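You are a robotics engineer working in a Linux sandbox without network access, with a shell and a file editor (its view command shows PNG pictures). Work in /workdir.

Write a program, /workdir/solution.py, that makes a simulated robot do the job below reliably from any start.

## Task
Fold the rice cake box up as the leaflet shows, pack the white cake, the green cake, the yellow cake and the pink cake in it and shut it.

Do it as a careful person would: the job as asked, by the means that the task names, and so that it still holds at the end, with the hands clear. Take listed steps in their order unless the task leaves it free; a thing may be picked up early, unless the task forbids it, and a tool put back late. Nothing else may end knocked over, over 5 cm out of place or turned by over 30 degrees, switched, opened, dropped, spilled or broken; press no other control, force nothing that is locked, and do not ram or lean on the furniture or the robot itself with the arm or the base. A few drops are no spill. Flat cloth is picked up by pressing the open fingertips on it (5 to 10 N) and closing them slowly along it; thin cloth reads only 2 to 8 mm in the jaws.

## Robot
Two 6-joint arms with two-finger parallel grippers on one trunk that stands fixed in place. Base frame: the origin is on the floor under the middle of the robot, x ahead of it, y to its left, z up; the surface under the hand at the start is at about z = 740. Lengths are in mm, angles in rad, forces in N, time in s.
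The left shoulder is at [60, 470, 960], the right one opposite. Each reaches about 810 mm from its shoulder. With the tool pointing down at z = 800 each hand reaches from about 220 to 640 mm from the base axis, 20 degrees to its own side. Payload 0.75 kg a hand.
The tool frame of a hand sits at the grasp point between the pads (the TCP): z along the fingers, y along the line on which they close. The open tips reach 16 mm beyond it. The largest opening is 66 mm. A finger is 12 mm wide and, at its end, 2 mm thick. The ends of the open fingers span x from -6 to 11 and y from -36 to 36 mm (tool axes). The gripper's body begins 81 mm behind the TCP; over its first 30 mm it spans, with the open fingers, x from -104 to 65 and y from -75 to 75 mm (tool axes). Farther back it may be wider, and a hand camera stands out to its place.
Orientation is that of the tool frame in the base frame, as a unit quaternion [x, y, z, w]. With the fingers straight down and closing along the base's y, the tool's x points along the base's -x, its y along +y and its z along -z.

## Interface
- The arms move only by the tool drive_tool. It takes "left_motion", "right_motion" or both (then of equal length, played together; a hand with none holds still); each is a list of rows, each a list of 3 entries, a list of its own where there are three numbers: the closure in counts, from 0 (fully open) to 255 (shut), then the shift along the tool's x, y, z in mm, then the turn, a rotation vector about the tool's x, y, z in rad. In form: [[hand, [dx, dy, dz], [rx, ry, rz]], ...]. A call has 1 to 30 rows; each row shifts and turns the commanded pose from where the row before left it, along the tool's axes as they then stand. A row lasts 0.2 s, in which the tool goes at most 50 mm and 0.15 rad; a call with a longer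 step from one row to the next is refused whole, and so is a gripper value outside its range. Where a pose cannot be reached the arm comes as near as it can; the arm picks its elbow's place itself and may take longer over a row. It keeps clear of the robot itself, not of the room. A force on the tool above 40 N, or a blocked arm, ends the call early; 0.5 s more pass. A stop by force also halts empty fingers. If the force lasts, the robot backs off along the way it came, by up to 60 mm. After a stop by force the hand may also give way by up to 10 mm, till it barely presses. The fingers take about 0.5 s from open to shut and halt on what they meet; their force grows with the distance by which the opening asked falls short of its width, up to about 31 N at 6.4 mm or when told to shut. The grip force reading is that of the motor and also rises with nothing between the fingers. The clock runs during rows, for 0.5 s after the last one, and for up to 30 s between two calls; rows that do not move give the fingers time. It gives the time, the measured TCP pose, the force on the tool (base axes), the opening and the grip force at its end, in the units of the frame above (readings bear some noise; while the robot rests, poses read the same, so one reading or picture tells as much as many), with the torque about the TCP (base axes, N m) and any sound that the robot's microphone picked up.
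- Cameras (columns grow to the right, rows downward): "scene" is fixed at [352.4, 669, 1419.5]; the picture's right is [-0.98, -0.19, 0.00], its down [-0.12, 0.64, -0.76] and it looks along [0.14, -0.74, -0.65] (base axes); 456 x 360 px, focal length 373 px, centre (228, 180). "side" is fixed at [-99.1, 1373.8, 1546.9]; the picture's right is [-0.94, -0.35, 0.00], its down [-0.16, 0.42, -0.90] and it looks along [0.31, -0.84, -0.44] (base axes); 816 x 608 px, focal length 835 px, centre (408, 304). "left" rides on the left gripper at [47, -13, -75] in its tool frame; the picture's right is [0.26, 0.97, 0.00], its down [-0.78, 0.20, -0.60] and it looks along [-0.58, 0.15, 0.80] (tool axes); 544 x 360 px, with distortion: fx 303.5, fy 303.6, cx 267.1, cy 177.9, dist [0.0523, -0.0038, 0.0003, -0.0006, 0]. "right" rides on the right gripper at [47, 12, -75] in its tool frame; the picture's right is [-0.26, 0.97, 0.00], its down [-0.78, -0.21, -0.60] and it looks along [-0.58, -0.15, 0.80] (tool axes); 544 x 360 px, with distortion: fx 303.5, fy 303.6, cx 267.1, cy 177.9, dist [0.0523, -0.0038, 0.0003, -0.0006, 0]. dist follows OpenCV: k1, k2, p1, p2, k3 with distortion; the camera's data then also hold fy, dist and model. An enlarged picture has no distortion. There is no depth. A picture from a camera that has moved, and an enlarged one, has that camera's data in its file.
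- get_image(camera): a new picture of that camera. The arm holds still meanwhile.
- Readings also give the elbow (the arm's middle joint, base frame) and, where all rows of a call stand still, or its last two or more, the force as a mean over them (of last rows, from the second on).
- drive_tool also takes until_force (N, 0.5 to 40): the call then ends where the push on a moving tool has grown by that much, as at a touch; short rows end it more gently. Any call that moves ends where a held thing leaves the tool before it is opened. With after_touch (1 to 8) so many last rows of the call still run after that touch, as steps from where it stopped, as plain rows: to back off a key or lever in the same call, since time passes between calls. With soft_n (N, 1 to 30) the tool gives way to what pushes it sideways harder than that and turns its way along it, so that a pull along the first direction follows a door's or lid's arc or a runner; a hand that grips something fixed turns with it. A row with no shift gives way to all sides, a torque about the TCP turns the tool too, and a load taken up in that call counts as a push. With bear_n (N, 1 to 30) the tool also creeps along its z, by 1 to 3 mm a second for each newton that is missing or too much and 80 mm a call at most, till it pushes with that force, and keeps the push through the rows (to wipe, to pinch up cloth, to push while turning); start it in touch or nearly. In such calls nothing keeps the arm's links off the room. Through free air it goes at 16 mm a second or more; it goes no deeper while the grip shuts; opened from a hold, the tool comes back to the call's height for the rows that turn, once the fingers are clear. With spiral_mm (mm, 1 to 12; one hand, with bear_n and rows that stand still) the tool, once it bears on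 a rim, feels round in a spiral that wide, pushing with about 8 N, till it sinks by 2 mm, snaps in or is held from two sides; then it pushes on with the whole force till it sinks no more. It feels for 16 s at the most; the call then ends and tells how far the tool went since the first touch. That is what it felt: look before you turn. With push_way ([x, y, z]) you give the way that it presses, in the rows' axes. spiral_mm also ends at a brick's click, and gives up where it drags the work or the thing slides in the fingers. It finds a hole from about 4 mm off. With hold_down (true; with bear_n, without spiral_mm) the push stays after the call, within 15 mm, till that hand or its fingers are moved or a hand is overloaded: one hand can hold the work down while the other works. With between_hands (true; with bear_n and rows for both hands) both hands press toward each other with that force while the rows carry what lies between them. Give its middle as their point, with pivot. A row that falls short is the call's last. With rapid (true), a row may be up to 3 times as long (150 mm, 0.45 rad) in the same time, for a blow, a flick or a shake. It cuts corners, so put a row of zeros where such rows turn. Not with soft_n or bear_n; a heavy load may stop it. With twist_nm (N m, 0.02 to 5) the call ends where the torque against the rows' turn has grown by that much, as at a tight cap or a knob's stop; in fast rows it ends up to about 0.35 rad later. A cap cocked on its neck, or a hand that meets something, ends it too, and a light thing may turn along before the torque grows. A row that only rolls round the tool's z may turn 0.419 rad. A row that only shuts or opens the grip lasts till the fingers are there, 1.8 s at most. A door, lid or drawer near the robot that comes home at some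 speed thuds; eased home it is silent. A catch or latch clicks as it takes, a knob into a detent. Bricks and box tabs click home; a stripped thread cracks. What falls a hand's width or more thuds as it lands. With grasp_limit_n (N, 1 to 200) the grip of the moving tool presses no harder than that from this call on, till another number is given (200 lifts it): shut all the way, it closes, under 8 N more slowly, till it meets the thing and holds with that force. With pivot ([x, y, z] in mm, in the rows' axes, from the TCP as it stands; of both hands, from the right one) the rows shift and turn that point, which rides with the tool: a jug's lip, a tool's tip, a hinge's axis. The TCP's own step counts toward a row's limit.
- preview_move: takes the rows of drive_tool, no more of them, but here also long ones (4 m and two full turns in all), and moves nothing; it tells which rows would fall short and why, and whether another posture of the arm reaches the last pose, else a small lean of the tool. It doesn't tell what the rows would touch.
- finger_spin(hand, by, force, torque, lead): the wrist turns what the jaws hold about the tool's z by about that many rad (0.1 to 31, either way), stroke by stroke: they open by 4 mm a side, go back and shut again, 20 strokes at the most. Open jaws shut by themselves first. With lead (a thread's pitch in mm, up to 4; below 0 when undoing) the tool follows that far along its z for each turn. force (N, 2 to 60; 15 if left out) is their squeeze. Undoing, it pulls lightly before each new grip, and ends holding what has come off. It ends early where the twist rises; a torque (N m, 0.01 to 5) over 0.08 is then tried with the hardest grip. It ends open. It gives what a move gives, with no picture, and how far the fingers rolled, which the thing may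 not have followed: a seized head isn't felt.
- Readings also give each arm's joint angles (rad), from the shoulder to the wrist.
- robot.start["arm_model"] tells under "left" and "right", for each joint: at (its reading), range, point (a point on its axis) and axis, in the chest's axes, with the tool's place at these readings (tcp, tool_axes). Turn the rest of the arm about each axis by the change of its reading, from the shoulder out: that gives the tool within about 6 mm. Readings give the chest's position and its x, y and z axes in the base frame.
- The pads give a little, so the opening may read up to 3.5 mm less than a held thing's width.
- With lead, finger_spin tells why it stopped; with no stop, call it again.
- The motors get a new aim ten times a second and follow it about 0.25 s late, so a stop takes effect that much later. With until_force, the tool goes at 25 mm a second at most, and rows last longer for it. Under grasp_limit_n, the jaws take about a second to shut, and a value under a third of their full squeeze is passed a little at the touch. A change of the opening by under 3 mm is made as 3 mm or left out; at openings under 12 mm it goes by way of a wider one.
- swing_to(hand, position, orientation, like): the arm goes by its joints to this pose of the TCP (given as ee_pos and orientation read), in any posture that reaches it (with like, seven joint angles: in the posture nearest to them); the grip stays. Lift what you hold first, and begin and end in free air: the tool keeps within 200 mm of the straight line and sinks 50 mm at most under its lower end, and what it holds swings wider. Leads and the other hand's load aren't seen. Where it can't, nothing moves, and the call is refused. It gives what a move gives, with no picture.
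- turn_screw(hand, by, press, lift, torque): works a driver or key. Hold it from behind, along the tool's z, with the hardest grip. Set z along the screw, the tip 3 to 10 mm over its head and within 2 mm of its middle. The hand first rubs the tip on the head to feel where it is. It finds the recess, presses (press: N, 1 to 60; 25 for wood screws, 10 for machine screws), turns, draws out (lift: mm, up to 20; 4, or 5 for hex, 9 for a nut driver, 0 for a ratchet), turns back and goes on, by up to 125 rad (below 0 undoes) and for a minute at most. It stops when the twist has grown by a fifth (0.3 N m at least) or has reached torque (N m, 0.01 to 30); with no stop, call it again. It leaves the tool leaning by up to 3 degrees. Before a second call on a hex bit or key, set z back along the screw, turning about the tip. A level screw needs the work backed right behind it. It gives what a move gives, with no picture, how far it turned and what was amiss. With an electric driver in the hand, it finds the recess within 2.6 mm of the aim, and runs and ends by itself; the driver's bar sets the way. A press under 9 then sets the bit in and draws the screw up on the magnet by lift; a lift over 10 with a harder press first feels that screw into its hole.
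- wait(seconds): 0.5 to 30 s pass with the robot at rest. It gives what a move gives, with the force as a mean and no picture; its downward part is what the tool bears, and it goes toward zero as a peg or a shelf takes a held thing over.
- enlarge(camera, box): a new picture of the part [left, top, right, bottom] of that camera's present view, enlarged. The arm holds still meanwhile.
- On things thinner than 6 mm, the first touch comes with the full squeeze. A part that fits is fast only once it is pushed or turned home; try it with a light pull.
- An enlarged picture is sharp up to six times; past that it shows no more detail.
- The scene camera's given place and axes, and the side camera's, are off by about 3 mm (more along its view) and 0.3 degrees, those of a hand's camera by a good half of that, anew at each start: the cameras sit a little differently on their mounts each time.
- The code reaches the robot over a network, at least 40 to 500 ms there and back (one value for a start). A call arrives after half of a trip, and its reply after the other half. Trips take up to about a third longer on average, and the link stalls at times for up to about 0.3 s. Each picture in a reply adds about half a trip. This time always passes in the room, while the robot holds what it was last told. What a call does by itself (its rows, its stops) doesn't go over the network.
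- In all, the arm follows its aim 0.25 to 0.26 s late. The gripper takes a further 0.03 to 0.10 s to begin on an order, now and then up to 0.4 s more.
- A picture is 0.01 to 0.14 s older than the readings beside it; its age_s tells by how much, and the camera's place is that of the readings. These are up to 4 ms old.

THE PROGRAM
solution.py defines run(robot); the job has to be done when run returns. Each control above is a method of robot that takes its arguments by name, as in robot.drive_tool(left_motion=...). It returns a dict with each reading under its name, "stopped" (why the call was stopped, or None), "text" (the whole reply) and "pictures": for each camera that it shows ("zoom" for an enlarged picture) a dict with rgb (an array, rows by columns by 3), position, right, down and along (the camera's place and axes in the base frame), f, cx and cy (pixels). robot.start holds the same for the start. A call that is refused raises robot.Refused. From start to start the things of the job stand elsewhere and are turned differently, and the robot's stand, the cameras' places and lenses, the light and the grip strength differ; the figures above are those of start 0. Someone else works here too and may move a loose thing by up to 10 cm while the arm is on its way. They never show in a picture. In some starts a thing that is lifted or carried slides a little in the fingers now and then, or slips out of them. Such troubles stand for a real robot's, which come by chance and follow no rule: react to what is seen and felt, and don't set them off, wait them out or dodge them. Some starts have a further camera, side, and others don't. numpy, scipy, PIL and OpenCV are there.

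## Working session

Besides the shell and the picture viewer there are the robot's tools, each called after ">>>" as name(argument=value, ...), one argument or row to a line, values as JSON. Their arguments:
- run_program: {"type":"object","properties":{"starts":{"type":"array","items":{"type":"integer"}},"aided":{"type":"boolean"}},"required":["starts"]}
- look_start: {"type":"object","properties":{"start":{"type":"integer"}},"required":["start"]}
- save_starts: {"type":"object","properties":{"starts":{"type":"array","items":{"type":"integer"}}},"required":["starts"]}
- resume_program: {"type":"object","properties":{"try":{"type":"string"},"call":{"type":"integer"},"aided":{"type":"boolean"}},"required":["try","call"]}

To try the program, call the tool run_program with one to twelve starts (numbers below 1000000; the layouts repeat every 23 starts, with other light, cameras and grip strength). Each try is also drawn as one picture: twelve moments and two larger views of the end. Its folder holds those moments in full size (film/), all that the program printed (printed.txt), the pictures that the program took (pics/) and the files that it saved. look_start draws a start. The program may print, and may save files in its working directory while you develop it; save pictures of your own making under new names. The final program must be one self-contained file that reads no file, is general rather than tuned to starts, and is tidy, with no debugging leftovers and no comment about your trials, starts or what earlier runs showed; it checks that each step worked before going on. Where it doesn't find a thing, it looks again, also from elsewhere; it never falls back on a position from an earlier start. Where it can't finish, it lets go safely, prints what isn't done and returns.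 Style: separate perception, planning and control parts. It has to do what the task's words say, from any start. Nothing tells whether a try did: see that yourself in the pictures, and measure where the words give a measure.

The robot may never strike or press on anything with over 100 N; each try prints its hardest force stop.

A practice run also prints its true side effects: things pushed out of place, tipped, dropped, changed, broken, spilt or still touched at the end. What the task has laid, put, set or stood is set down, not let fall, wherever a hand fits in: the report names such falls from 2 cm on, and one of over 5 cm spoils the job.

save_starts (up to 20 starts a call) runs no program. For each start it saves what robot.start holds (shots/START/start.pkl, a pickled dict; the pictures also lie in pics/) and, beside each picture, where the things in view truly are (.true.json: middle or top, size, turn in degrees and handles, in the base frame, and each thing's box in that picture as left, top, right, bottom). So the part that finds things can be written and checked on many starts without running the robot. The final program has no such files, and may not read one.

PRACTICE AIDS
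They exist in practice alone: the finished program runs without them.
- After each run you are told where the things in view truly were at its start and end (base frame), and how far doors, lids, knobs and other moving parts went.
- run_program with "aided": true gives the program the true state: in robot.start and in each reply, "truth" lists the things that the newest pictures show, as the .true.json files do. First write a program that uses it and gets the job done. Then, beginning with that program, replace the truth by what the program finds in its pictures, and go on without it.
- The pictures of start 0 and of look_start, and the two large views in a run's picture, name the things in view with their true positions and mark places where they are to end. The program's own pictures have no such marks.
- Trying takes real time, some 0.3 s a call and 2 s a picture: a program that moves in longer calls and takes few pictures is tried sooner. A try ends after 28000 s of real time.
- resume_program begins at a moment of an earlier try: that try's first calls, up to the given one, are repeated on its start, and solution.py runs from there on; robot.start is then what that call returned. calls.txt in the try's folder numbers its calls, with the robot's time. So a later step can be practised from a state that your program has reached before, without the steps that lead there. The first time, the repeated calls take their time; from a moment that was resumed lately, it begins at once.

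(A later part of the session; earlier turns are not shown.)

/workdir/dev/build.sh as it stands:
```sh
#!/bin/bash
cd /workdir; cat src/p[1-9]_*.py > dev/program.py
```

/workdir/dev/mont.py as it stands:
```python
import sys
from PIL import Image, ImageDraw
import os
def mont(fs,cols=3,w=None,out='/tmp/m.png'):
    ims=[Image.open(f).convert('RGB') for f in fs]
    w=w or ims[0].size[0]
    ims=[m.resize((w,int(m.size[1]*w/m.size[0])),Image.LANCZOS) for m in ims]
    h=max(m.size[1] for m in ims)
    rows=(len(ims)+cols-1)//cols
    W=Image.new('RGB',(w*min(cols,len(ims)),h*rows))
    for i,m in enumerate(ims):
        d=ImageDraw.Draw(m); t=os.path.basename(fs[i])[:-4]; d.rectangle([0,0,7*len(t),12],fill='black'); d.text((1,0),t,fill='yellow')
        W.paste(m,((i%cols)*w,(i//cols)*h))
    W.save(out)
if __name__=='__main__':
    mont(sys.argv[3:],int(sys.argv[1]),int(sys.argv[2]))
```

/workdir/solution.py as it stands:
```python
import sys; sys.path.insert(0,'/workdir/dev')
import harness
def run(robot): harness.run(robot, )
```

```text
truly, at the start (base frame, mm): rice cake box middle [322.0, 166.0, 741.0], turned -63.0 degrees; white cake middle [462.0, -53.0, 767.0], turned -133.0 degrees; rice cake box inside top [324.0, 167.0, 743.0], turned -63.0 degrees; green cake middle [399.0, -126.0, 767.0], turned -125.0 degrees; yellow cake middle [534.0, -117.0, 767.0], turned -137.0 degrees; pink cake middle [471.0, -189.0, 767.0], turned -129.0 degrees; rice cake box front wall middle [227.0, 119.0, 741.0], turned to -0.0 degrees (shut 90.0, open 0.0); rice cake box back wall middle [417.0, 214.0, 741.0], turned to -0.0 degrees (shut 90.0, open 0.0); rice cake box right side middle [372.0, 67.0, 741.0], turned to 0.0 degrees (shut 90.0, open 0.0); rice cake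 box left side middle [273.0, 266.0, 741.0], turned to 0.0 degrees (shut 90.0, open 0.0); cake board middle [467.0, -121.0, 746.0], turned -131.0 degrees; rice cake box wall top middle [202.0, 106.0, 741.0], turned to -0.0 degrees (shut 90.0, open 0.0); rice cake box right front ear middle [276.0, 19.0, 741.0], turned to -0.0 degrees (shut 90.0, open 0.0); rice cake box right back ear middle [467.0, 114.0, 741.0], turned to 0.0 degrees (shut 90.0, open 0.0); rice cake box left front ear middle [177.0, 218.0, 741.0], turned to -0.0 degrees (shut 90.0, open 0.0); rice cake box left back ear middle [367.0, 313.0, 741.0], turned to 0.0 degrees (shut 90.0, open 0.0)
truly, at the end (base frame, mm): rice cake box middle [325.0, 84.0, 741.0], turned -28.0 degrees; white cake middle [310.0, 129.0, 758.0], turned -29.0 degrees; rice cake box inside top [326.0, 85.0, 743.0], turned -28.0 degrees; green cake middle [283.0, 75.0, 758.0], turned -27.0 degrees; yellow cake middle [372.0, 97.0, 758.0], turned -117.0 degrees; pink cake middle [342.0, 41.0, 758.0], turned -117.0 degrees; rice cake box wall top middle [288.0, 14.0, 791.0], turned to 80.1 degrees (shut 90.0, open 0.0); rice cake box left back ear middle [310.0, 180.0, 765.0], turned to 89.5 degrees (shut 90.0, open 0.0); rice cake box right front ear middle [339.0, -12.0, 766.0], turned to 89.6 degrees (shut 90.0, open 0.0); rice cake box front wall middle [287.0, 11.0, 766.0], turned to 89.5 degrees (shut 90.0, open 0.0); rice cake box inner wall middle [290.0, 18.0, 768.0], turned to 98.9 degrees (shut 90.0, open 0.0); rice cake box lid flap middle [292.0, 22.0, 770.0], turned to 87.0 degrees (shut 90.0, open 0.0); rice cake box back wall middle [363.0, 157.0, 766.0], turned to 87.4 degrees (shut 90.0, open 0.0); cake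 board middle [467.0, -121.0, 746.0], turned -131.0 degrees; rice cake box left lid wing middle [254.0, 126.0, 771.0], turned to 89.6 degrees (shut 90.0, open 0.0); rice cake box left side middle [249.0, 124.0, 766.0], turned to 91.4 degrees (shut 90.0, open 0.0)
truly, parts that move: rice cake box front wall turns from 90 (shut) to 0 (open) degrees: -0 at the start, -0.1 to 90.7 on the way, 89.5 at the end; rice cake box back wall turns from 90 (shut) to 0 (open) degrees: -0 at the start, -7.1 to 90.5 on the way, 87.4 at the end; rice cake box right side turns from 90 (shut) to 0 (open) degrees: 0 at the start, -0.1 to 144.5 on the way, 90 at the end; rice cake box left side turns from 90 (shut) to 0 (open) degrees: 0 at the start, -0.2 to 149 on the way, 91.4 at the end; rice cake box wall top turns from 90 (shut) to 0 (open) degrees: -0 at the start, -0 to 97.4 on the way, 80.1 at the end; rice cake box right front ear turns from 90 (shut) to 0 (open) degrees: -0 at the start, -17.2 to 153.2 on the way, 89.6 at the end; rice cake box right back ear turns from 90 (shut) to 0 (open) degrees: 0 at the start, -19.2 to 162 on the way, 89.5 at the end; rice cake box left front ear turns from 90 (shut) to 0 (open) degrees: -0 at the start, -29.4 to 160.5 on the way, 89.6 at the end
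END

start 67: the program ran to its end; ended at 1477 s after 848 calls; force stops 2, the hardest at 40 N; side effects: none; picture: runs/088_start67/film.png
truly, at the start (base frame, mm): rice cake box middle [287.0, 130.0, 741.0], turned -65.0 degrees; white cake middle [387.0, -227.0, 767.0], turned 32.0 degrees; rice cake box inside top [288.0, 131.0, 743.0], turned -65.0 degrees; green cake middle [466.0, -174.0, 767.0], turned 40.0 degrees; yellow cake middle [333.0, -148.0, 767.0], turned 28.0 degrees; pink cake middle [413.0, -94.0, 767.0], turned 36.0 degrees; rice cake box right side middle [334.0, 30.0, 741.0], turned to 0.0 degrees (shut 90.0, open 0.0); rice cake box right back ear middle [429.0, 75.0, 741.0], turned to 0.0 degrees (shut 90.0, open 0.0); rice cake box back wall middle [383.0, 176.0, 741.0], turned to -0.0 degrees (shut 90.0, open 0.0); rice cake box right front ear middle [237.0, -16.0, 741.0], turned to -0.0 degrees (shut 90.0, open 0.0); rice cake box front wall middle [190.0, 85.0, 741.0], turned to -0.0 degrees (shut 90.0, open 0.0); rice cake box right lid wing middle [520.0, 129.0, 741.0], turned to 0.0 degrees (shut 90.0, open 0.0); rice cake box wall top middle [165.0, 73.0, 741.0], turned to -0.0 degrees (shut 90.0, open 0.0); cake board middle [400.0, -161.0, 746.0], turned 34.0 degrees; rice cake box left side middle [239.0, 231.0, 741.0], turned to 0.0 degrees (shut 90.0, open 0.0); rice cake box lid middle [474.0, 219.0, 741.0], turned to 0.0 degrees (shut 90.0, open 0.0)
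truly, at the end (base frame, mm): rice cake box middle [342.0, 117.0, 741.0], turned -27.0 degrees; white cake middle [329.0, 162.0, 758.0], turned 157.0 degrees; rice cake box inside top [343.0, 118.0, 743.0], turned -27.0 degrees; green cake middle [297.0, 107.0, 758.0], turned 154.0 degrees; yellow cake middle [392.0, 134.0, 758.0], turned 153.0 degrees; pink cake middle [360.0, 73.0, 758.0], turned 63.0 degrees; rice cake box left back ear middle [324.0, 213.0, 766.0], turned to 89.5 degrees (shut 90.0, open 0.0); cake board middle [400.0, -161.0, 746.0], turned 34.0 degrees; rice cake box back wall middle [379.0, 191.0, 766.0], turned to 87.4 degrees (shut 90.0, open 0.0); rice cake box left lid wing middle [272.0, 156.0, 771.0], turned to 95.6 degrees (shut 90.0, open 0.0); rice cake box left side middle [265.0, 156.0, 766.0], turned to 90.4 degrees (shut 90.0, open 0.0); rice cake box lid middle [345.0, 123.0, 790.0], turned to 92.7 degrees (shut 90.0, open 0.0); rice cake box wall top middle [307.0, 47.0, 791.0], turned to 79.7 degrees (shut 90.0, open 0.0); rice cake box right front ear middle [358.0, 21.0, 766.0], turned to 89.6 degrees (shut 90.0, open 0.0); rice cake box right back ear middle [430.0, 160.0, 766.0], turned to 89.4 degrees (shut 90.0, open 0.0); rice cake box front wall middle [305.0, 44.0, 766.0], turned to 89.5 degrees (shut 90.0, open 0.0)
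truly, parts that move: rice cake box right side turns from 90 (shut) to 0 (open) degrees: 0 at the start, 0 to 143.4 on the way, 89.5 at the end; rice cake box right back ear turns from 90 (shut) to 0 (open) degrees: 0 at the start, -20.6 to 162.5 on the way, 89.4 at the end; rice cake box back wall turns from 90 (shut) to 0 (open) degrees: -0 at the start, -3.8 to 90.5 on the way, 87.4 at the end; rice cake box right front ear turns from 90 (shut) to 0 (open) degrees: -0 at the start, -19.9 to 158.3 on the way, 89.6 at the end; rice cake box front wall turns from 90 (shut) to 0 (open) degrees: -0 at the start, -0.1 to 90.7 on the way, 89.5 at the end; rice cake box right lid wing turns from 90 (shut) to 0 (open) degrees: 0 at the start, 0 to 170.3 on the way, 91.4 at the end; rice cake box wall top turns from 90 (shut) to 0 (open) degrees: -0 at the start, -0.1 to 97.9 on the way, 79.7 at the end; rice cake box left side turns from 90 (shut) to 0 (open) degrees: 0 at the start, -0.3 to 149.6 on the way, 90.4 at the end
END

start 68: the program ran to its end; ended at 1655 s after 840 calls; force stops 2, the hardest at 40 N; side effects: none; picture: runs/088_start68/film.png
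truly, at the start (base frame, mm): rice cake box middle [340.0, 199.0, 741.0], turned -74.0 degrees; white cake middle [423.0, -181.0, 767.0], turned 85.0 degrees; rice cake box inside top [341.0, 199.0, 743.0], turned -74.0 degrees; green cake middle [428.0, -85.0, 767.0], turned 93.0 degrees; yellow cake middle [327.0, -176.0, 767.0], turned 81.0 degrees; pink cake middle [332.0, -80.0, 767.0], turned 89.0 degrees; rice cake box right side middle [371.0, 92.0, 741.0], turned to 0.0 degrees (shut 90.0, open 0.0); cake board middle [377.0, -130.0, 746.0], turned 87.0 degrees; rice cake box right front ear middle [268.0, 62.0, 741.0], turned to -0.0 degrees (shut 90.0, open 0.0); rice cake box front wall middle [238.0, 169.0, 741.0], turned to -0.0 degrees (shut 90.0, open 0.0); rice cake box wall top middle [211.0, 161.0, 741.0], turned to -0.0 degrees (shut 90.0, open 0.0); rice cake box right back ear middle [472.0, 122.0, 741.0], turned to 0.0 degrees (shut 90.0, open 0.0); rice cake box back wall middle [441.0, 229.0, 741.0], turned to -0.0 degrees (shut 90.0, open 0.0); rice cake box inner wall middle [184.0, 153.0, 741.0], turned to 0.0 degrees (shut 90.0, open 0.0); rice cake box left side middle [308.0, 305.0, 741.0], turned to 0.0 degrees (shut 90.0, open 0.0); rice cake box left front ear middle [205.0, 275.0, 741.0], turned to -0.0 degrees (shut 90.0, open 0.0)
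truly, at the end (base frame, mm): rice cake box middle [333.0, 155.0, 741.0], turned -37.0 degrees; white cake middle [325.0, 203.0, 758.0], turned 143.0 degrees; rice cake box inside top [334.0, 157.0, 743.0], turned -37.0 degrees; green cake middle [287.0, 154.0, 758.0], turned 144.0 degrees; yellow cake middle [382.0, 165.0, 758.0], turned 53.0 degrees; pink cake middle [343.0, 114.0, 758.0], turned 52.0 degrees; rice cake box left back ear middle [333.0, 253.0, 766.0], turned to 89.6 degrees (shut 90.0, open 0.0); rice cake box left lid wing middle [269.0, 207.0, 768.0], turned to 87.9 degrees (shut 90.0, open 0.0); rice cake box left side middle [264.0, 207.0, 766.0], turned to 89.5 degrees (shut 90.0, open 0.0); rice cake box back wall middle [382.0, 221.0, 766.0], turned to 89.5 degrees (shut 90.0, open 0.0); cake board middle [377.0, -131.0, 746.0], turned 87.0 degrees; rice cake box lid middle [336.0, 160.0, 787.0], turned to 93.0 degrees (shut 90.0, open 0.0); rice cake box right back ear middle [427.0, 182.0, 766.0], turned to 90.6 degrees (shut 90.0, open 0.0); rice cake box left front ear middle [240.0, 127.0, 766.0], turned to 89.6 degrees (shut 90.0, open 0.0); rice cake box wall top middle [286.0, 92.0, 791.0], turned to 81.6 degrees (shut 90.0, open 0.0); rice cake box inner wall middle [288.0, 95.0, 767.0], turned to 97.5 degrees (shut 90.0, open 0.0)
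truly, parts that move: rice cake box right side turns from 90 (shut) to 0 (open) degrees: 0 at the start, -0.1 to 147.7 on the way, 89.8 at the end; rice cake box right front ear turns from 90 (shut) to 0 (open) degrees: -0 at the start, -30.2 to 153.1 on the way, 89.6 at the end; rice cake box front wall turns from 90 (shut) to 0 (open) degrees: -0 at the start, -0.2 to 90.5 on the way, 89.5 at the end; rice cake box wall top turns from 90 (shut) to 0 (open) degrees: -0 at the start, -0 to 97.5 on the way, 81.6 at the end; rice cake box right back ear turns from 90 (shut) to 0 (open) degrees: 0 at the start, -32.5 to 161.7 on the way, 90.6 at the end; rice cake box back wall turns from 90 (shut) to 0 (open) degrees: -0 at the start, -11.8 to 90.5 on the way, 89.5 at the end; rice cake box inner wall turns from 90 (shut) to 0 (open) degrees: 0 at the start, -0.1 to 110.6 on the way, 97.5 at the end; rice cake box left side turns from 90 (shut) to 0 (open) degrees: 0 at the start, -0.2 to 149.3 on the way, 89.5 at the end
END

start 70: the program ran to its end; ended at 1247 s after 748 calls; force stops 2, the hardest at 40 N; side effects: none; picture: runs/088_start70/film.png
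truly, at the start (base frame, mm): rice cake box middle [379.0, 185.0, 741.0], turned -81.0 degrees; white cake middle [490.0, -224.0, 767.0], turned 96.0 degrees; rice cake box inside top [380.0, 185.0, 743.0], turned -81.0 degrees; green cake middle [477.0, -129.0, 767.0], turned 104.0 degrees; yellow cake middle [395.0, -237.0, 767.0], turned 92.0 degrees; pink cake middle [381.0, -142.0, 767.0], turned 100.0 degrees; cake board middle [436.0, -183.0, 746.0], turned 98.0 degrees; rice cake box right front ear middle [290.0, 59.0, 741.0], turned to -0.0 degrees (shut 90.0, open 0.0); rice cake box front wall middle [274.0, 169.0, 741.0], turned to -0.0 degrees (shut 90.0, open 0.0); rice cake box wall top middle [246.0, 164.0, 741.0], turned to -0.0 degrees (shut 90.0, open 0.0); rice cake box inner wall middle [219.0, 160.0, 741.0], turned to -0.0 degrees (shut 90.0, open 0.0); rice cake box right side middle [396.0, 75.0, 741.0], turned to 0.0 degrees (shut 90.0, open 0.0); rice cake box left front ear middle [255.0, 278.0, 741.0], turned to -0.0 degrees (shut 90.0, open 0.0); rice cake box right back ear middle [500.0, 92.0, 741.0], turned to 0.0 degrees (shut 90.0, open 0.0); rice cake box left side middle [362.0, 295.0, 741.0], turned to 0.0 degrees (shut 90.0, open 0.0); rice cake box back wall middle [484.0, 202.0, 741.0], turned to -0.0 degrees (shut 90.0, open 0.0)
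truly, at the end (base frame, mm): rice cake box middle [328.0, 69.0, 741.0], turned -28.0 degrees; white cake middle [315.0, 118.0, 758.0], turned 63.0 degrees; rice cake box inside top [329.0, 71.0, 743.0], turned -28.0 degrees; green cake middle [287.0, 62.0, 758.0], turned 153.0 degrees; yellow cake middle [377.0, 85.0, 758.0], turned 60.0 degrees; pink cake middle [349.0, 30.0, 758.0], turned 153.0 degrees; rice cake box wall top middle [292.0, 0.0, 791.0], turned to 79.2 degrees (shut 90.0, open 0.0); rice cake box right front ear middle [343.0, -27.0, 766.0], turned to 89.6 degrees (shut 90.0, open 0.0); cake board middle [436.0, -183.0, 746.0], turned 98.0 degrees; rice cake box front wall middle [290.0, -3.0, 766.0], turned to 89.5 degrees (shut 90.0, open 0.0); rice cake box inner wall middle [294.0, 3.0, 768.0], turned to 99.9 degrees (shut 90.0, open 0.0); rice cake box left back ear middle [312.0, 166.0, 766.0], turned to 89.4 degrees (shut 90.0, open 0.0); rice cake box lid flap middle [296.0, 7.0, 764.0], turned to 85.1 degrees (shut 90.0, open 0.0); rice cake box left front ear middle [241.0, 26.0, 766.0], turned to 89.6 degrees (shut 90.0, open 0.0); rice cake box back wall middle [367.0, 142.0, 766.0], turned to 87.6 degrees (shut 90.0, open 0.0); rice cake box left lid wing middle [259.0, 111.0, 769.0], turned to 93.0 degrees (shut 90.0, open 0.0)
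truly, parts that move: rice cake box right front ear turns from 90 (shut) to 0 (open) degrees: -0 at the start, -12.3 to 160.7 on the way, 89.6 at the end; rice cake box front wall turns from 90 (shut) to 0 (open) degrees: -0 at the start, -0.2 to 90.6 on the way, 89.5 at the end; rice cake box wall top turns from 90 (shut) to 0 (open) degrees: -0 at the start, -0 to 97.2 on the way, 79.2 at the end; rice cake box inner wall turns from 90 (shut) to 0 (open) degrees: -0 at the start, -0.1 to 108.9 on the way, 99.9 at the end; rice cake box right side turns from 90 (shut) to 0 (open) degrees: 0 at the start, 0 to 142.6 on the way, 89.7 at the end; rice cake box left front ear turns from 90 (shut) to 0 (open) degrees: -0 at the start, -24.5 to 157.3 on the way, 89.6 at the end; rice cake box right back ear turns from 90 (shut) to 0 (open) degrees: 0 at the start, -13.6 to 161.4 on the way, 89.4 at the end; rice cake box left side turns from 90 (shut) to 0 (open) degrees: 0 at the start, -0.3 to 147.2 on the way, 89.7 at the end
END
```

```bash
cd /workdir; sed -n '/===== 22/,$p' runs/088_start59/log.txt | cut -c1-230 | head -40; echo; sed -n '/===== 20/,$p' runs/088_start64/log.txt | cut -c1-200 | head -60
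```

```text
844 ===== 22 shutting the lid t=1688 cpu=122
844 route [312 97 80] -> [340 97 62] 4 1s
844 reach Slide m=22 l-1+1
848 look lr 172/269 [312 97 80] err[-3.0 1.0 1.0]
851 gripped l A/B [-74 10.1 26.0] [-82 10.0 25.8] gap 8.4 F [0.4 0.1 5.0] q [64, 43, 77, -1, 58, 57] 33.4
857 look lr 156/252 [341 97 62] err[-1.0 1.0 -0.0] wR=91
857 reach Closing m=22 l+1+1 r+1-1
860 swing right [48 10.0 0.0 114 -90 -36 -9.0] [48 11.0 115 -91 -36 -8.0]
864 look lrSC 322/414 [341 96 62] err[-1.0 0.0 0.0] wR=95
871 look lrSC 85/255,130/274,83/256,130/274 [345 92 59] err[-3.0 -1.0 1.0] B=91(91) L=41(40) beL=86(107) beR=89(107)
881 swing right [20.0 -2.0 0.0 145 115 72 19.0] [20.0 -2.0 145 115 72 19.0]
885 LOST lrSC 77/624,94/562,102/586,140/623,93/631,88/798,86/632,91/562,105/546,129/624,92/658,90/774 [345 92 59] err[31 98 -4.0] L=41(24) Fl=66(74) wL=79(73)
886 look lrSCSI 389/756,368/734,306/726,470/834,613/910,480/985 [313 -6.9 63] err[-1.0 -1.0 0.0] B=46 L=24(24) Fl=75(74) wL=75(73) wR=91
886 route [313 -6.9 63] -> [341 91 57] 8 2s
886 reach Slide m=22 r+1+1
890 look lr 142/209 [313 -7.3 63] err[-1.0 -1.0 0.0]
893 gripped r A/B [-76 11.3 26.7] [-84 11.3 26.5] gap 8.4 F [2.7 -0.4 7.1] q [61, 33, 97, 3, 49, -92] 33.0
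899 look lr 140/204 [343 86 57] err[-1.0 -0.0 0.0]
899 reach Closing m=22 l+1+1 r+1-1
902 swing right [50 8.0 0.0 119 -82 -32 -13.0] [50 9.0 119 -81 -32 -13.0]
906 look lrSC 239/320 [342 87 57] err[-2.0 1.0 0.0]
913 LOST lrSC 60/230,116/260 [342 87 57] err[-8.0 4.0 2.0] B=45(91) L=23(41) beL=87(98) beR=90(98)
914 look lrSCSI 155/414,228/484 [348 82 55] err[-2.0 -1.0 0.0] B=91(91) L=41(41) beL=87(100) beR=89(101)
924 swing right [20.0 -3.0 0.0 145 115 71 20.0] [21.0 -2.0 145 114 71 20.0]
928 LOST lrSC 42/544,46/558,100/546,90/559,60/652,54/828,67/610,72/539,98/580,102/549,96/659,96/765 [348 82 55] err[33 102 -6.0] L=41(26)
929 look lrSCSI 360/710,334/696,278/709,409/778,596/878,452/1012 [314 -20.7 62] err[-1.0 -1.0 1.0] B=45 L=26(26) wR=90(94)
929 route [314 -20.7 62] -> [342 91 56] 9 2s
929 reach Slide m=22 r+1+1
933 look lr 122/202 [313 -20.5 61] err[-2.0 -1.0 0.0]
936 gripped r A/B [-75 9.8 25.4] [-84 9.8 25.2] gap 8.4 F [1.2 -1.2 3.5] q [61, 32, 100, 2, 47, -90] 32.3
942 look lr 142/196 [344 89 56] err[-1.0 -0.0 -0.0] wL=72
942 reach Closing m=22 l+1+1 r+1-1
945 swing right [51 8.0 0.0 119 -79 -30 -13.0] [52 9.0 119 -80 -30 -13.0]
949 look lrSC 232/308 [343 90 56] err[-2.0 1.0 -0.0] wR=90(94)
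956 LOST lrSC 38/222,117/268 [343 90 56] err[-7.0 4.0 3.0] B=45(91) L=25(41) beL=87(98) beR=89(98)
957 look lrSCSI 138/392,240/504 [349 86 54] err[-1.0 -0.0 1.0] B=91(91) L=41(41) beL=86(100) beR=89(100)
967 swing right [20.0 -3.0 0.0 145 115 71 19.0] [21.0 -2.0 145 114 71 19.0]
971 LOST lrSC 36/547,46/559,70/589,71/633,61/654,73/816,34/509,36/526,72/584,76/558,66/651,52/766 [349 86 54] err[34 106 -3.0] L=41(26) wR=90(93)
972 look lrSCSI 320/706,334/678,258/752,438/841,616/890,445/1026 [314 -20.4 57] err[-1.0 -0.0 0.0] B=45 L=26(26) wR=90(93)
972 route [314 -20.4 57] -> [328 92 63] 9 2s

797 ===== 20 packing the yellow cake t=1282 cpu=111
799 look lr 210/388 [332 163 72] err[5.0 -4.0 0.0]
801 cake yellow 1 140 287 -51 y18 f12 s0.71 err 15 -15 -10 y25 t90
802   >> right hand out of reach, approached as far as the arm can: row 24 (row 24: the arm would meet the robot's body; short by 11.0 mm and 0.122 rad)
803   >> right hand out of reach, approached as far as the arm can: row 2 (row 2: the arm would meet the robot's body; short by 10.0 mm and 0.087 rad)
804   >> right hand out of reach, approached as far as the arm can: row 2 (row 2: the arm would meet the robot's body; short by 9.0 mm and 0.087 rad)
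807 cake yellow 1 40 281 -59 y-9 f12 s0.53 err 9 -23 -10 y-2 t90
810 gripped l A/B [-17.4 -3.6 14.5] [17.6 -3.7 14.6] gap 35.0 F [-4.8 6.3 1.1] q [63, 47, 75, 15, 46, -46] 0.2
816 look lr 139/221 [332 163 72] err[5.0 -4.0 -0.0]
818 cake yellow 1 140 291 -51 y18 f12 s0.72 err 15 -15 -10 y-13 t90
819   >> right hand out of reach, approached as far as the arm can: row 23 (row 23: the arm would meet the robot's body; short by 10.0 mm and 0.122 rad)
820   >> right hand out of reach, approached as far as the arm can: row 2 (row 2: the arm would meet the robot's body; short by 11.0 mm and 0.105 rad)
821   >> right hand out of reach, approached as far as the arm can: row 2 (row 2: the arm would meet the robot's body; short by 12.0 mm and 0.122 rad)
824 cake yellow 1 40 288 -57 y-12 f12 s0.56 err 12 -21 -10 y-43 t90
827 gripped l A/B [-15.7 -0.8 13.4] [16.9 -0.9 13.3] gap 32.6 F [-5.8 7.2 2.4] q [62, 47, 73, 16, 48, -50] 7.5
833 look lr 140/228 [332 163 72] err[5.0 -4.0 -0.0]
835 cake yellow 1 140 297 -54 y9 f12 s0.72 err 12 -16 -10 y-12 t90
836   >> right hand out of reach, approached as far as the arm can: row 22 (row 22: the arm would meet the robot's body; short by 6.0 mm and 0.052 rad)
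837   >> right hand out of reach, approached as far as the arm can: row 2 (row 2: the arm would meet the robot's body; short by 9.0 mm and 0.105 rad)
838   >> right hand out of reach, approached as far as the arm can: row 2 (row 2: the arm would meet the robot's body; short by 10.0 mm and 0.122 rad)
841 cake yellow 1 40 292 -59 y69 f12 s0.52 err 7 -21 -10 y-42 t90
844 gripped l A/B [-15.0 -3.3 13.8] [18.0 -3.4 14.0] gap 33.0 F [-1.5 2.0 1.2] q [61, 50, 69, 19, 52, -61] 7.5
850 look lr 137/229 [332 163 72] err[5.0 -4.0 -0.0]
852 cake yellow 1 140 304 -56 y-3 f12 s0.74 err 11 -14 -10 y-19 t90
853   >> right hand out of reach, approached as far as the arm can: row 23 (row 23: the arm would meet the robot's body; short by 10.0 mm and 0.122 rad)
854   >> right hand out of reach, approached as far as the arm can: row 2 (row 2: the arm would meet the robot's body; short by 7.0 mm and 0.07 rad)
855   >> right hand out of reach, approached as far as the arm can: row 2 (row 2: the arm would meet the robot's body; short by 5.0 mm and 0.052 rad)
858 cake yellow 1 40 none true [293.0, -42.0, 777.0] 106.0 t90
861 gripped l A/B [-16.9 -3.4 12.7] [18.0 -3.5 13.0] gap 34.9 F [-3.5 5.2 1.6] q [62, 47, 73, 14, 45, -40] 0.2
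867 look lr 137/222 [332 163 72] err[5.0 -4.0 -0.0]
869 cake yellow 1 140 310 -57 y6 f12 s0.78 err 11 -16 -10 y-5 t90
870   >> right hand out of reach, approached as far as the arm can: row 23 (row 23: the arm would meet the robot's body; short by 5.0 mm and 0.052 rad)
871   >> right hand out of reach, approached as far as the arm can: row 2 (row 2: the arm would meet the robot's body; short by 10.0 mm and 0.087 rad)
872   >> right hand out of reach, approached as far as the arm can: row 2 (row 2: the arm would meet the robot's body; short by 10.0 mm and 0.087 rad)
875 cake yellow 1 40 306 -62 y69 f12 s0.50 err 7 -21 -10 y-32 t90
878 gripped l A/B [-14.5 -2.3 12.3] [18.5 -2.3 12.3] gap 33.0 F [-7.5 7.2 1.4] q [60, 52, 64, 18, 55, -61] 3.4
884 look lr 138/224 [332 163 72] err[5.0 -4.0 -0.0] L=2(-1)
886 cake yellow 1 140 317 -58 y6 f12 s0.74 err 11 -14 -10 y0 t90
887   >> right hand out of reach, approached as far as the arm can: row 23 (row 23: the arm would meet the robot's body; short by 4.0 mm and 0.035 rad)
888   >> right hand out of reach, approached as far as the arm can: row 2 (row 2: the arm would meet the robot's body; short by 5.0 mm and 0.052 rad)
889   >> right hand out of reach, approached as far as the arm can: row 2 (row 2: the arm would meet the robot's body; short by 5.0 mm and 0.052 rad)
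892 cake yellow 1 40 none true [306.0, -44.0, 777.0] 96.0 t90
895 gripped l A/B [-18.9 -3.1 13.4] [16.0 -3.1 13.5] gap 34.9 F [-2.1 4.8 1.9] q [62, 48, 72, 10, 44, -28] 0.4
901 look lr 136/227 [332 163 72] err[5.0 -4.0 -0.0]
903 cake yellow 1 140 320 -57 y6 f12 s0.77 err 10 -14 -10 y4 t90
904   >> right hand out of reach, approached as far as the arm can: row 24 (row 24: the arm would meet the robot's body; short by 9.0 mm and 0.105 rad)
905   >> right hand out of reach, approached as far as the arm can: row 2 (row 2: the arm would meet the robot's body; short by 7.0 mm and 0.07 rad)
906   >> right hand out of reach, approached as far as the arm can: row 2 (row 2: the arm would meet the robot's body; short by 7.0 mm and 0.07 rad)
909 cake yellow 1 40 318 -61 y66 f12 s0.51 err 8 -18 -10 y-26 t90
912 gripped l A/B [-17.2 -1.6 13.4] [18.8 -1.6 13.5] gap 36.0 F [-2.0 2.4 0.7] q [58, 53, 61, 18, 58, -64] 0.0
914 GIVEN UP the yellow cake does not get into the box
```

```bash
cd /workdir; grep -n "=====\|wL=\|wR=" runs/088_start59/log.txt | sed -n '/ 14 rais/,/ 22 shut/p' | sed 's/look [a-zA-Z]* [0-9/,]* //' | cut -c1-150; ls runs/088_start59/v087*; python3 dev/mont.py 3 540 runs/088_start59/v086[2-4]*.jpg runs/088_start59/v08{69,70,71}*.jpg
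```

```text
152:438 ===== 14 raising the left wing t=909 cpu=65
157:458 [356 96 51] err[-0.0 -1.0 0.0] wL=39(38)
162:475 [356 96 51] err[0.0 0.0 0.0] wL=87(87)
163:475 ===== 15 raising the right wing t=982 cpu=68
168:487 [349 238 47] err[-0.0 0.0 -0.0] beL=88(85) wL=84
170:490 [349 238 47] err[-0.0 0.0 -0.0] L=2(-2) wL=82(87)
173:507 [344 242 48] err[-1.0 1.0 1.0] B=14(16) L=2(-1) wL=82(87) wR=38(38)
175:510 [344 242 48] err[-1.0 1.0 1.0] L=2(-1) wL=82(87)
180:524 [341 247 47] err[-1.0 0.0 -0.0] wL=82(87) wR=85(87)
182:527 [341 247 47] err[-1.0 0.0 -0.0] wL=82(87)
186:541 [340 247 54] err[-1.0 -0.0 -0.0] wR=94(94)
187:541 ===== 16 raising the flap t=1099 cpu=76
194:562 [336 239 54] err[-1.0 0.0 -0.0] wL=85(87)
198:575 ===== 17 creasing the back wall t=1172 cpu=79
205:590 [320 110 77] err[-1.0 1.0 -0.0] wR=97
212:613 [309 102 72] err[-1.0 -0.0 1.0] B=31(32) Fl=69 wR=94(94)
220:637 [314 89 79] err[-2.0 0.0 -0.0] B=13(35) wR=90
229:661 [320 85 64] err[0.0 -1.0 1.0] B=18(34) L=3(-1) wR=93(94)
244:704 LOST lr 24/538,22/536,23/537 [322 74 69] err[15.0 -30 -4.0] B=5(34) L=1(-2) wL=85(78)
245:706 [305 104 73] err[-2.0 -0.0 0.0] B=12(34) L=1(-2) beL=89(88) wL=88(78)
247:709 LOST lr 112/251 [305 104 73] err[-2.0 -0.0 0.0] B=12(34) L=1(-2) wL=88(78)
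248:711 LOST lrSCSI 292/686 [305 104 73] err[-2.0 -0.0 0.0] B=12(34) L=1(-2) wL=88(78)
249:715 [305 104 73] err[-2.0 -0.0 0.0] B=12(32) L=2(-2) wL=88(78) wR=90(94)
252:719 LOST lr 116/262 [305 104 73] err[-2.0 -0.0 0.0] B=12(32) L=2(-2) wL=88(78) wR=90(94)
253:721 LOST lrSCSI 304/701 [305 104 73] err[-2.0 -0.0 0.0] B=12(32) L=2(-2) wL=88(78) wR=90(94)
254:725 [305 104 73] err[-2.0 -0.0 0.0] B=12(32) L=2(-2) wL=88(78) wR=90(94)
257:729 [305 104 73] err[-2.0 -0.0 0.0] B=12(32) L=2(-2) wL=88(78) wR=90(94)
259:738 [314 95 79] err[-3.0 -0.0 -0.0] B=15(33) L=1(-2) wL=87(78) wR=87(94)
263:750 [313 95 80] err[-4.0 0.0 1.0] B=36(37) wL=82 wR=90
264:750 ===== 18 packing the white cake t=1503 cpu=114
265:753 [313 95 79] err[-4.0 0.0 0.0] Fl=64(67) wL=78(78)
272:775 ===== 19 packing the green cake t=1558 cpu=116
278:796 [312 96 79] err[-2.0 -0.0 0.0] beL=85(87) wR=93
280:798 ===== 20 packing the yellow cake t=1599 cpu=118
288:821 ===== 21 packing the pink cake t=1641 cpu=120
296:844 ===== 22 shutting the lid t=1688 cpu=122
runs/088_start59/v0870_right.jpg
runs/088_start59/v0871_scene.jpg
```

View /tmp/m.png

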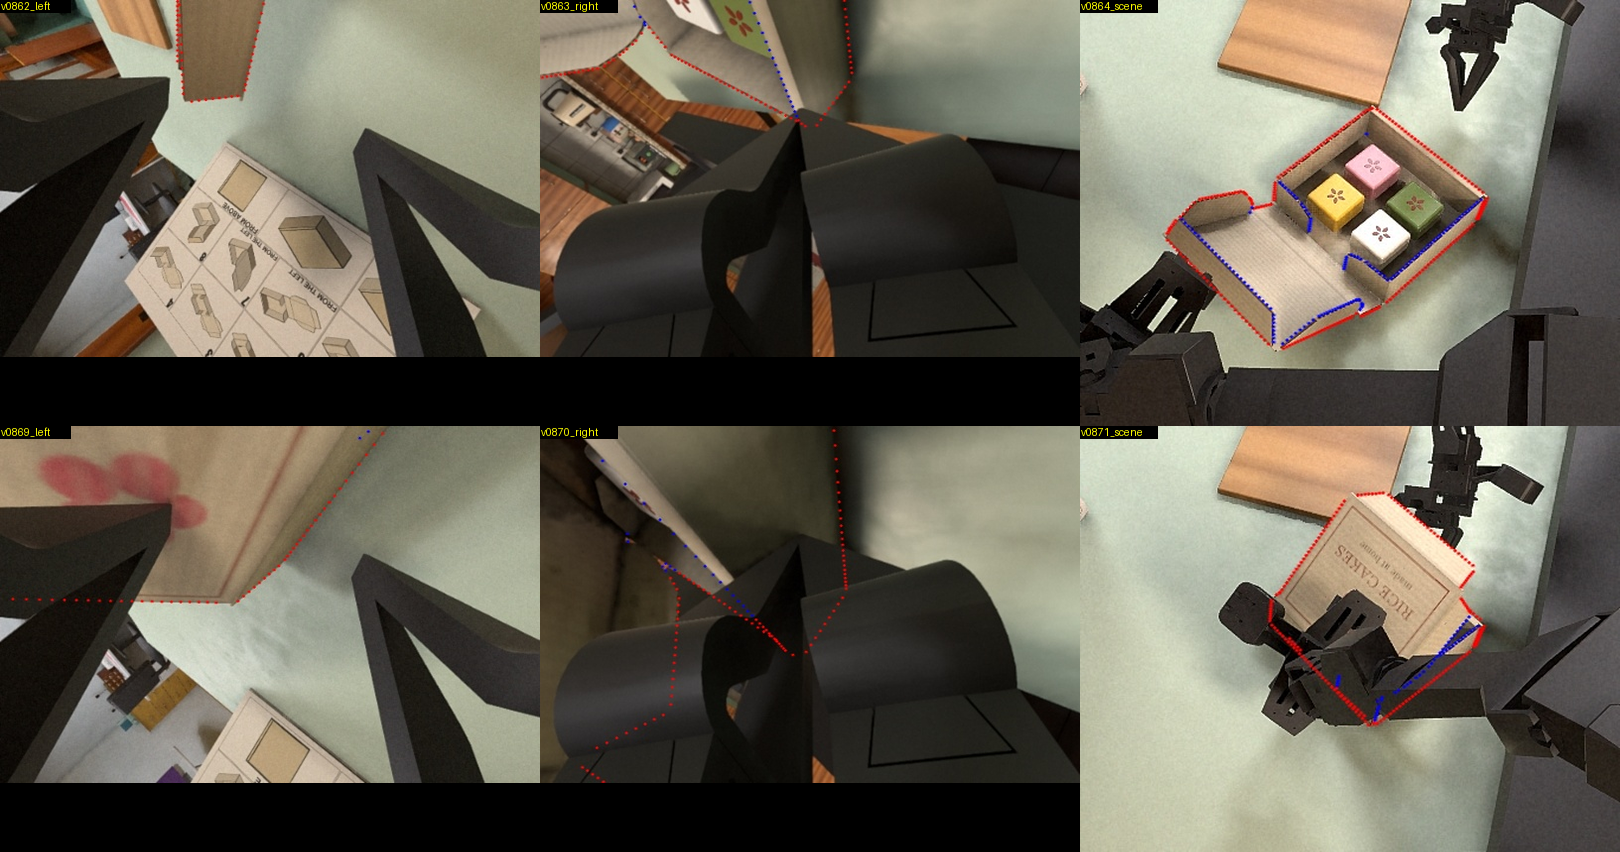

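```bash
cd /workdir; sed -n '198,263p' runs/088_start59/log.txt | cut -c1-170; python3 dev/mont.py 3 540 runs/088_start59/v061[23]*.jpg runs/088_start59/v062[4-6]*.jpg runs/088_start59/v063[67]*.jpg
```

```text
575 ===== 17 creasing the back wall t=1172 cpu=79
575 route [334 237 54] -> [320 111 78] 10 1s
575 reach Slide m=22 l-1+1
578 look lr 197/310 [334 237 54] err[-1.0 0.0 -0.0]
581 gripped l A/B [-74 9.1 26.8] [-82 9.1 26.6] gap 8.4 F [0.3 -0.2 2.3] q [55, 23, 117, -3, 38, 23] 32.6
587 look lr 136/234 [320 110 77] err[-1.0 1.0 -0.0]
587 reach TipBack m=22 l-1+1
590 look lr 135/198 [320 110 77] err[-1.0 1.0 -0.0] wR=97
593 gripped l A/B [-73 9.6 26.2] [-81 9.7 26.2] gap 8.4 F [3.1 2.3 3.3] q [63, 41, 82, -1, 55, 52] 33.3
599 look lr 134/226,136/212,124/244 [320 108 77] err[-1.0 -0.0 -0.0] B=7(32)
599 reach EarRoll m=8 l-1+1
602 look lr 144/290 [319 108 77] err[-2.0 -0.0 -0.0] B=8(32) beL=85(86)
605 gripped l A/B [83 41 32] [81 41 32] gap 1.9 F [1.7 2.0 4.3] q [50, 22, 118, 0, 39, 44] 33.0
611 LOST lr 106/284,92/283,105/285,103/284,92/283,106/284 [319 108 77] err[9.0 6.0 6.0] B=8(32)
613 look lrSCSI 467/726,438/716,467/726 [309 102 72] err[-1.0 -0.0 1.0] B=31(32) Fl=69 wR=94(94)
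613 reach EarRoll m=22 l-1+1
616 look lr 150/237 [309 102 71] err[-1.0 0.0 0.0]
619 gripped l A/B [81 -42 30] [79 -42 30] gap 1.9 F [-0.4 -2.1 3.2] q [45, 32, 98, 0, 48, 27] 32.9
625 look lr 174/250,157/244,170/250,170/250,157/244,170/250 [312 88 79] err[-2.0 -0.0 1.0] beR=84(84)
625 reach TipBack m=22 l-1+1
628 look lr 138/259 [312 88 79] err[-2.0 -0.0 1.0]
631 gripped l A/B [-74 9.7 26.7] [-82 9.6 26.7] gap 8.4 F [-2.9 -1.1 5.3] q [64, 44, 77, 0, 58, 56] 32.7
637 look lr 149/257,142/224,148/258 [314 89 79] err[-2.0 0.0 -0.0] B=13(35) wR=90
637 route [314 89 79] -> [328 89 67] 3 1s
637 reach Slide m=22 l-1+1
640 look lr 138/214 [314 89 79] err[-2.0 0.0 -0.0] B=14(35)
643 gripped l A/B [-75 10.3 25.3] [-83 10.3 25.2] gap 8.4 F [-2.4 -2.1 4.6] q [65, 45, 75, -1, 59, 57] 33.3
649 look lr 126/249 [330 90 67] err[-0.0 -0.0 0.0] B=14(35) beR=86(88)
649 reach EarRoll m=22 l-1+1
652 look lr 137/247 [330 90 68] err[-0.0 -0.0 1.0] B=16(35) L=3(-1)
655 gripped l A/B [84 40 30] [82 40 30] gap 1.9 F [-0.3 -3.7 7.0] q [49, 26, 111, -1, 42, 33] 32.8
661 look lr 130/244,119/244,130/248,127/246,118/244,130/250 [320 85 64] err[0.0 -1.0 1.0] B=18(34) L=3(-1) wR=93(94)
661 reach EarRoll m=22 l-1+1
664 LOST lr 114/265 [320 85 64] err[0.0 -1.0 1.0] B=18(34) L=3(-1)
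666 look lrSCSI 513/776,319/752 [319 86 63] err[-1.0 -0.0 0.0] B=33(34)
669 gripped l A/B [82 -43 31] [80 -43 31] gap 1.9 F [0.3 -2.1 2.2] q [46, 37, 89, -1, 52, 19] 32.9
675 look lr 163/243,150/250,166/260,162/243,146/237,164/260 [320 73 69] err[-2.0 -1.0 0.0]
675 reach TipBack m=22 l-1+1
678 look lr 134/256 [319 74 69] err[-3.0 -0.0 0.0]
681 gripped l A/B [-74 10.9 27.0] [-83 10.9 27.0] gap 8.4 F [-2.6 -0.7 6.0] q [65, 45, 75, -1, 58, 47] 32.8
687 look lr 127/242,119/200,128/240 [322 74 69] err[-3.0 -0.0 0.0] B=6(36)
687 reach EarRoll m=19 l-1+1
690 look lr 127/277 [322 74 69] err[-3.0 -0.0 0.0] B=5(36)
693 gripped l A/B [82 40 32] [80 40 32] gap 1.9 F [-0.3 -1.6 3.3] q [52, 26, 109, -1, 42, 37] 33.1
699 LOST lr 117/270,104/265,116/273,116/270,104/269,116/271 [322 74 69] err[7.0 5.0 5.0] B=5(36)
701 LOST lrSCSI 334/810,302/804,334/810 [314 70 65] err[-1.0 1.0 1.0] B=5(36)
704 LOST lr 24/538,22/536,23/537 [322 74 69] err[15.0 -30 -4.0] B=5(34) L=1(-2) wL=85(78)
706 look lrSCSI 426/930,402/924,423/930 [305 104 73] err[-2.0 -0.0 0.0] B=12(34) L=1(-2) beL=89(88) wL=88(78)
706 reach EarRoll m=22 l-1+1
709 LOST lr 112/251 [305 104 73] err[-2.0 -0.0 0.0] B=12(34) L=1(-2) wL=88(78)
711 LOST lrSCSI 292/686 [305 104 73] err[-2.0 -0.0 0.0] B=12(34) L=1(-2) wL=88(78)
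715 look lr 216/432 [305 104 73] err[-2.0 -0.0 0.0] B=12(32) L=2(-2) wL=88(78) wR=90(94)
715 NOT AS PLANNED
715 reach EarRoll m=22 l-1+1
719 LOST lr 116/262 [305 104 73] err[-2.0 -0.0 0.0] B=12(32) L=2(-2) wL=88(78) wR=90(94)
721 LOST lrSCSI 304/701 [305 104 73] err[-2.0 -0.0 0.0] B=12(32) L=2(-2) wL=88(78) wR=90(94)
725 look lr 220/434 [305 104 73] err[-2.0 -0.0 0.0] B=12(32) L=2(-2) wL=88(78) wR=90(94)
725 NOT AS PLANNED
725 reach EarRoll m=22 l-1+1
729 look lr 116/238 [305 104 73] err[-2.0 -0.0 0.0] B=12(32) L=2(-2) wL=88(78) wR=90(94)
732 gripped l A/B [81 -39 28.9] [79 -39 28.9] gap 1.9 F [0.1 2.9 2.1] q [45, 31, 101, -1, 47, 30] 33.2
738 look lr 121/268,108/264,118/269,121/268,108/264,122/268 [314 95 79] err[-3.0 -0.0 -0.0] B=15(33) L=1(-2) wL=87(78) wR=87(94)
738 reach TipBack m=22 l-1+1
741 look lr 128/230 [314 95 79] err[-3.0 0.0 -0.0] B=15(33)
744 gripped l A/B [-74 9.3 26.9] [-83 9.3 26.9] gap 8.4 F [-3.5 -2.2 4.6] q [64, 43, 78, 0, 57, 55] 33.5
750 look lr 142/258,132/232,129/256 [313 95 80] err[-4.0 0.0 1.0] B=36(37) wL=82 wR=90
```

View /tmp/m.png

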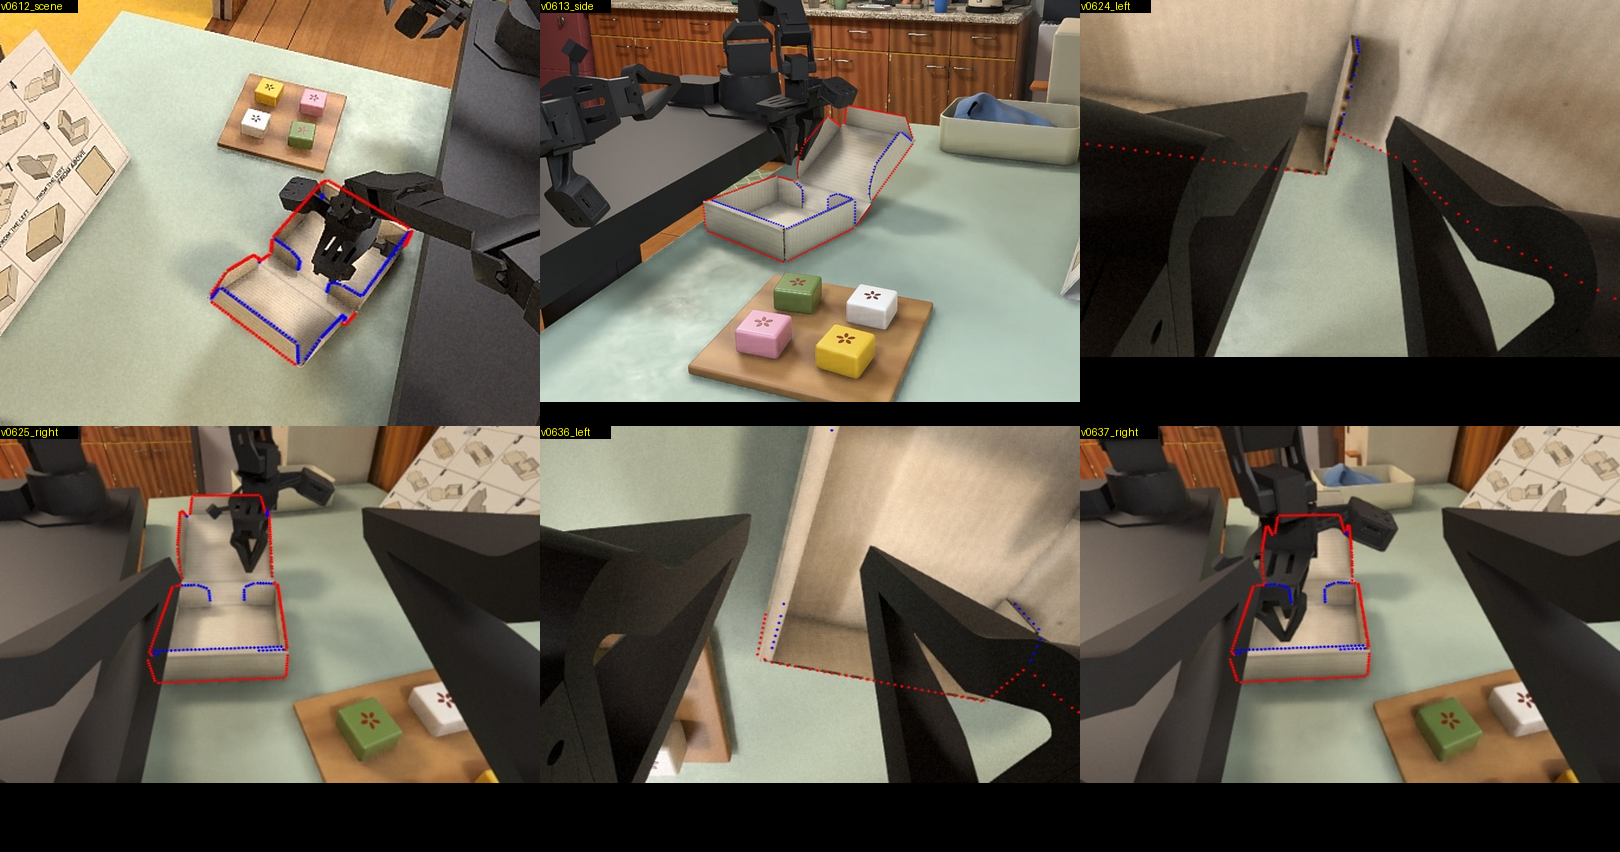

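```bash
cd /workdir; wc -l src/*.py; cat e.sh; cat stub.sh; ls runs | tail -20
```

```text
   324 src/p1_model.py
   495 src/p2_perception.py
   632 src/p3_planning.py
   290 src/p4_control.py
   582 src/p5_job.py
  2323 total
#!/bin/bash
# edits from stdin
cd /workdir/dev; (echo "from ed import *"; cat) | PYTHONPATH=. python3 - && ./build.sh && python3 -m py_compile program.py && echo edited
#!/bin/bash
# usage: stub.sh "until=5, stage='...'"
cd /workdir; dev/build.sh
cat > solution.py <<EOT
import sys; sys.path.insert(0,'/workdir/dev')
import harness
def run(robot): harness.run(robot, $1)
EOT
083_start54
083_start55
083_start56
083_start57
084_start47
085_start54
086_start54
087_start54
088_start58
088_start59
088_start60
088_start61
088_start62
088_start63
088_start64
088_start65
088_start66
088_start67
088_start68
088_start70
```

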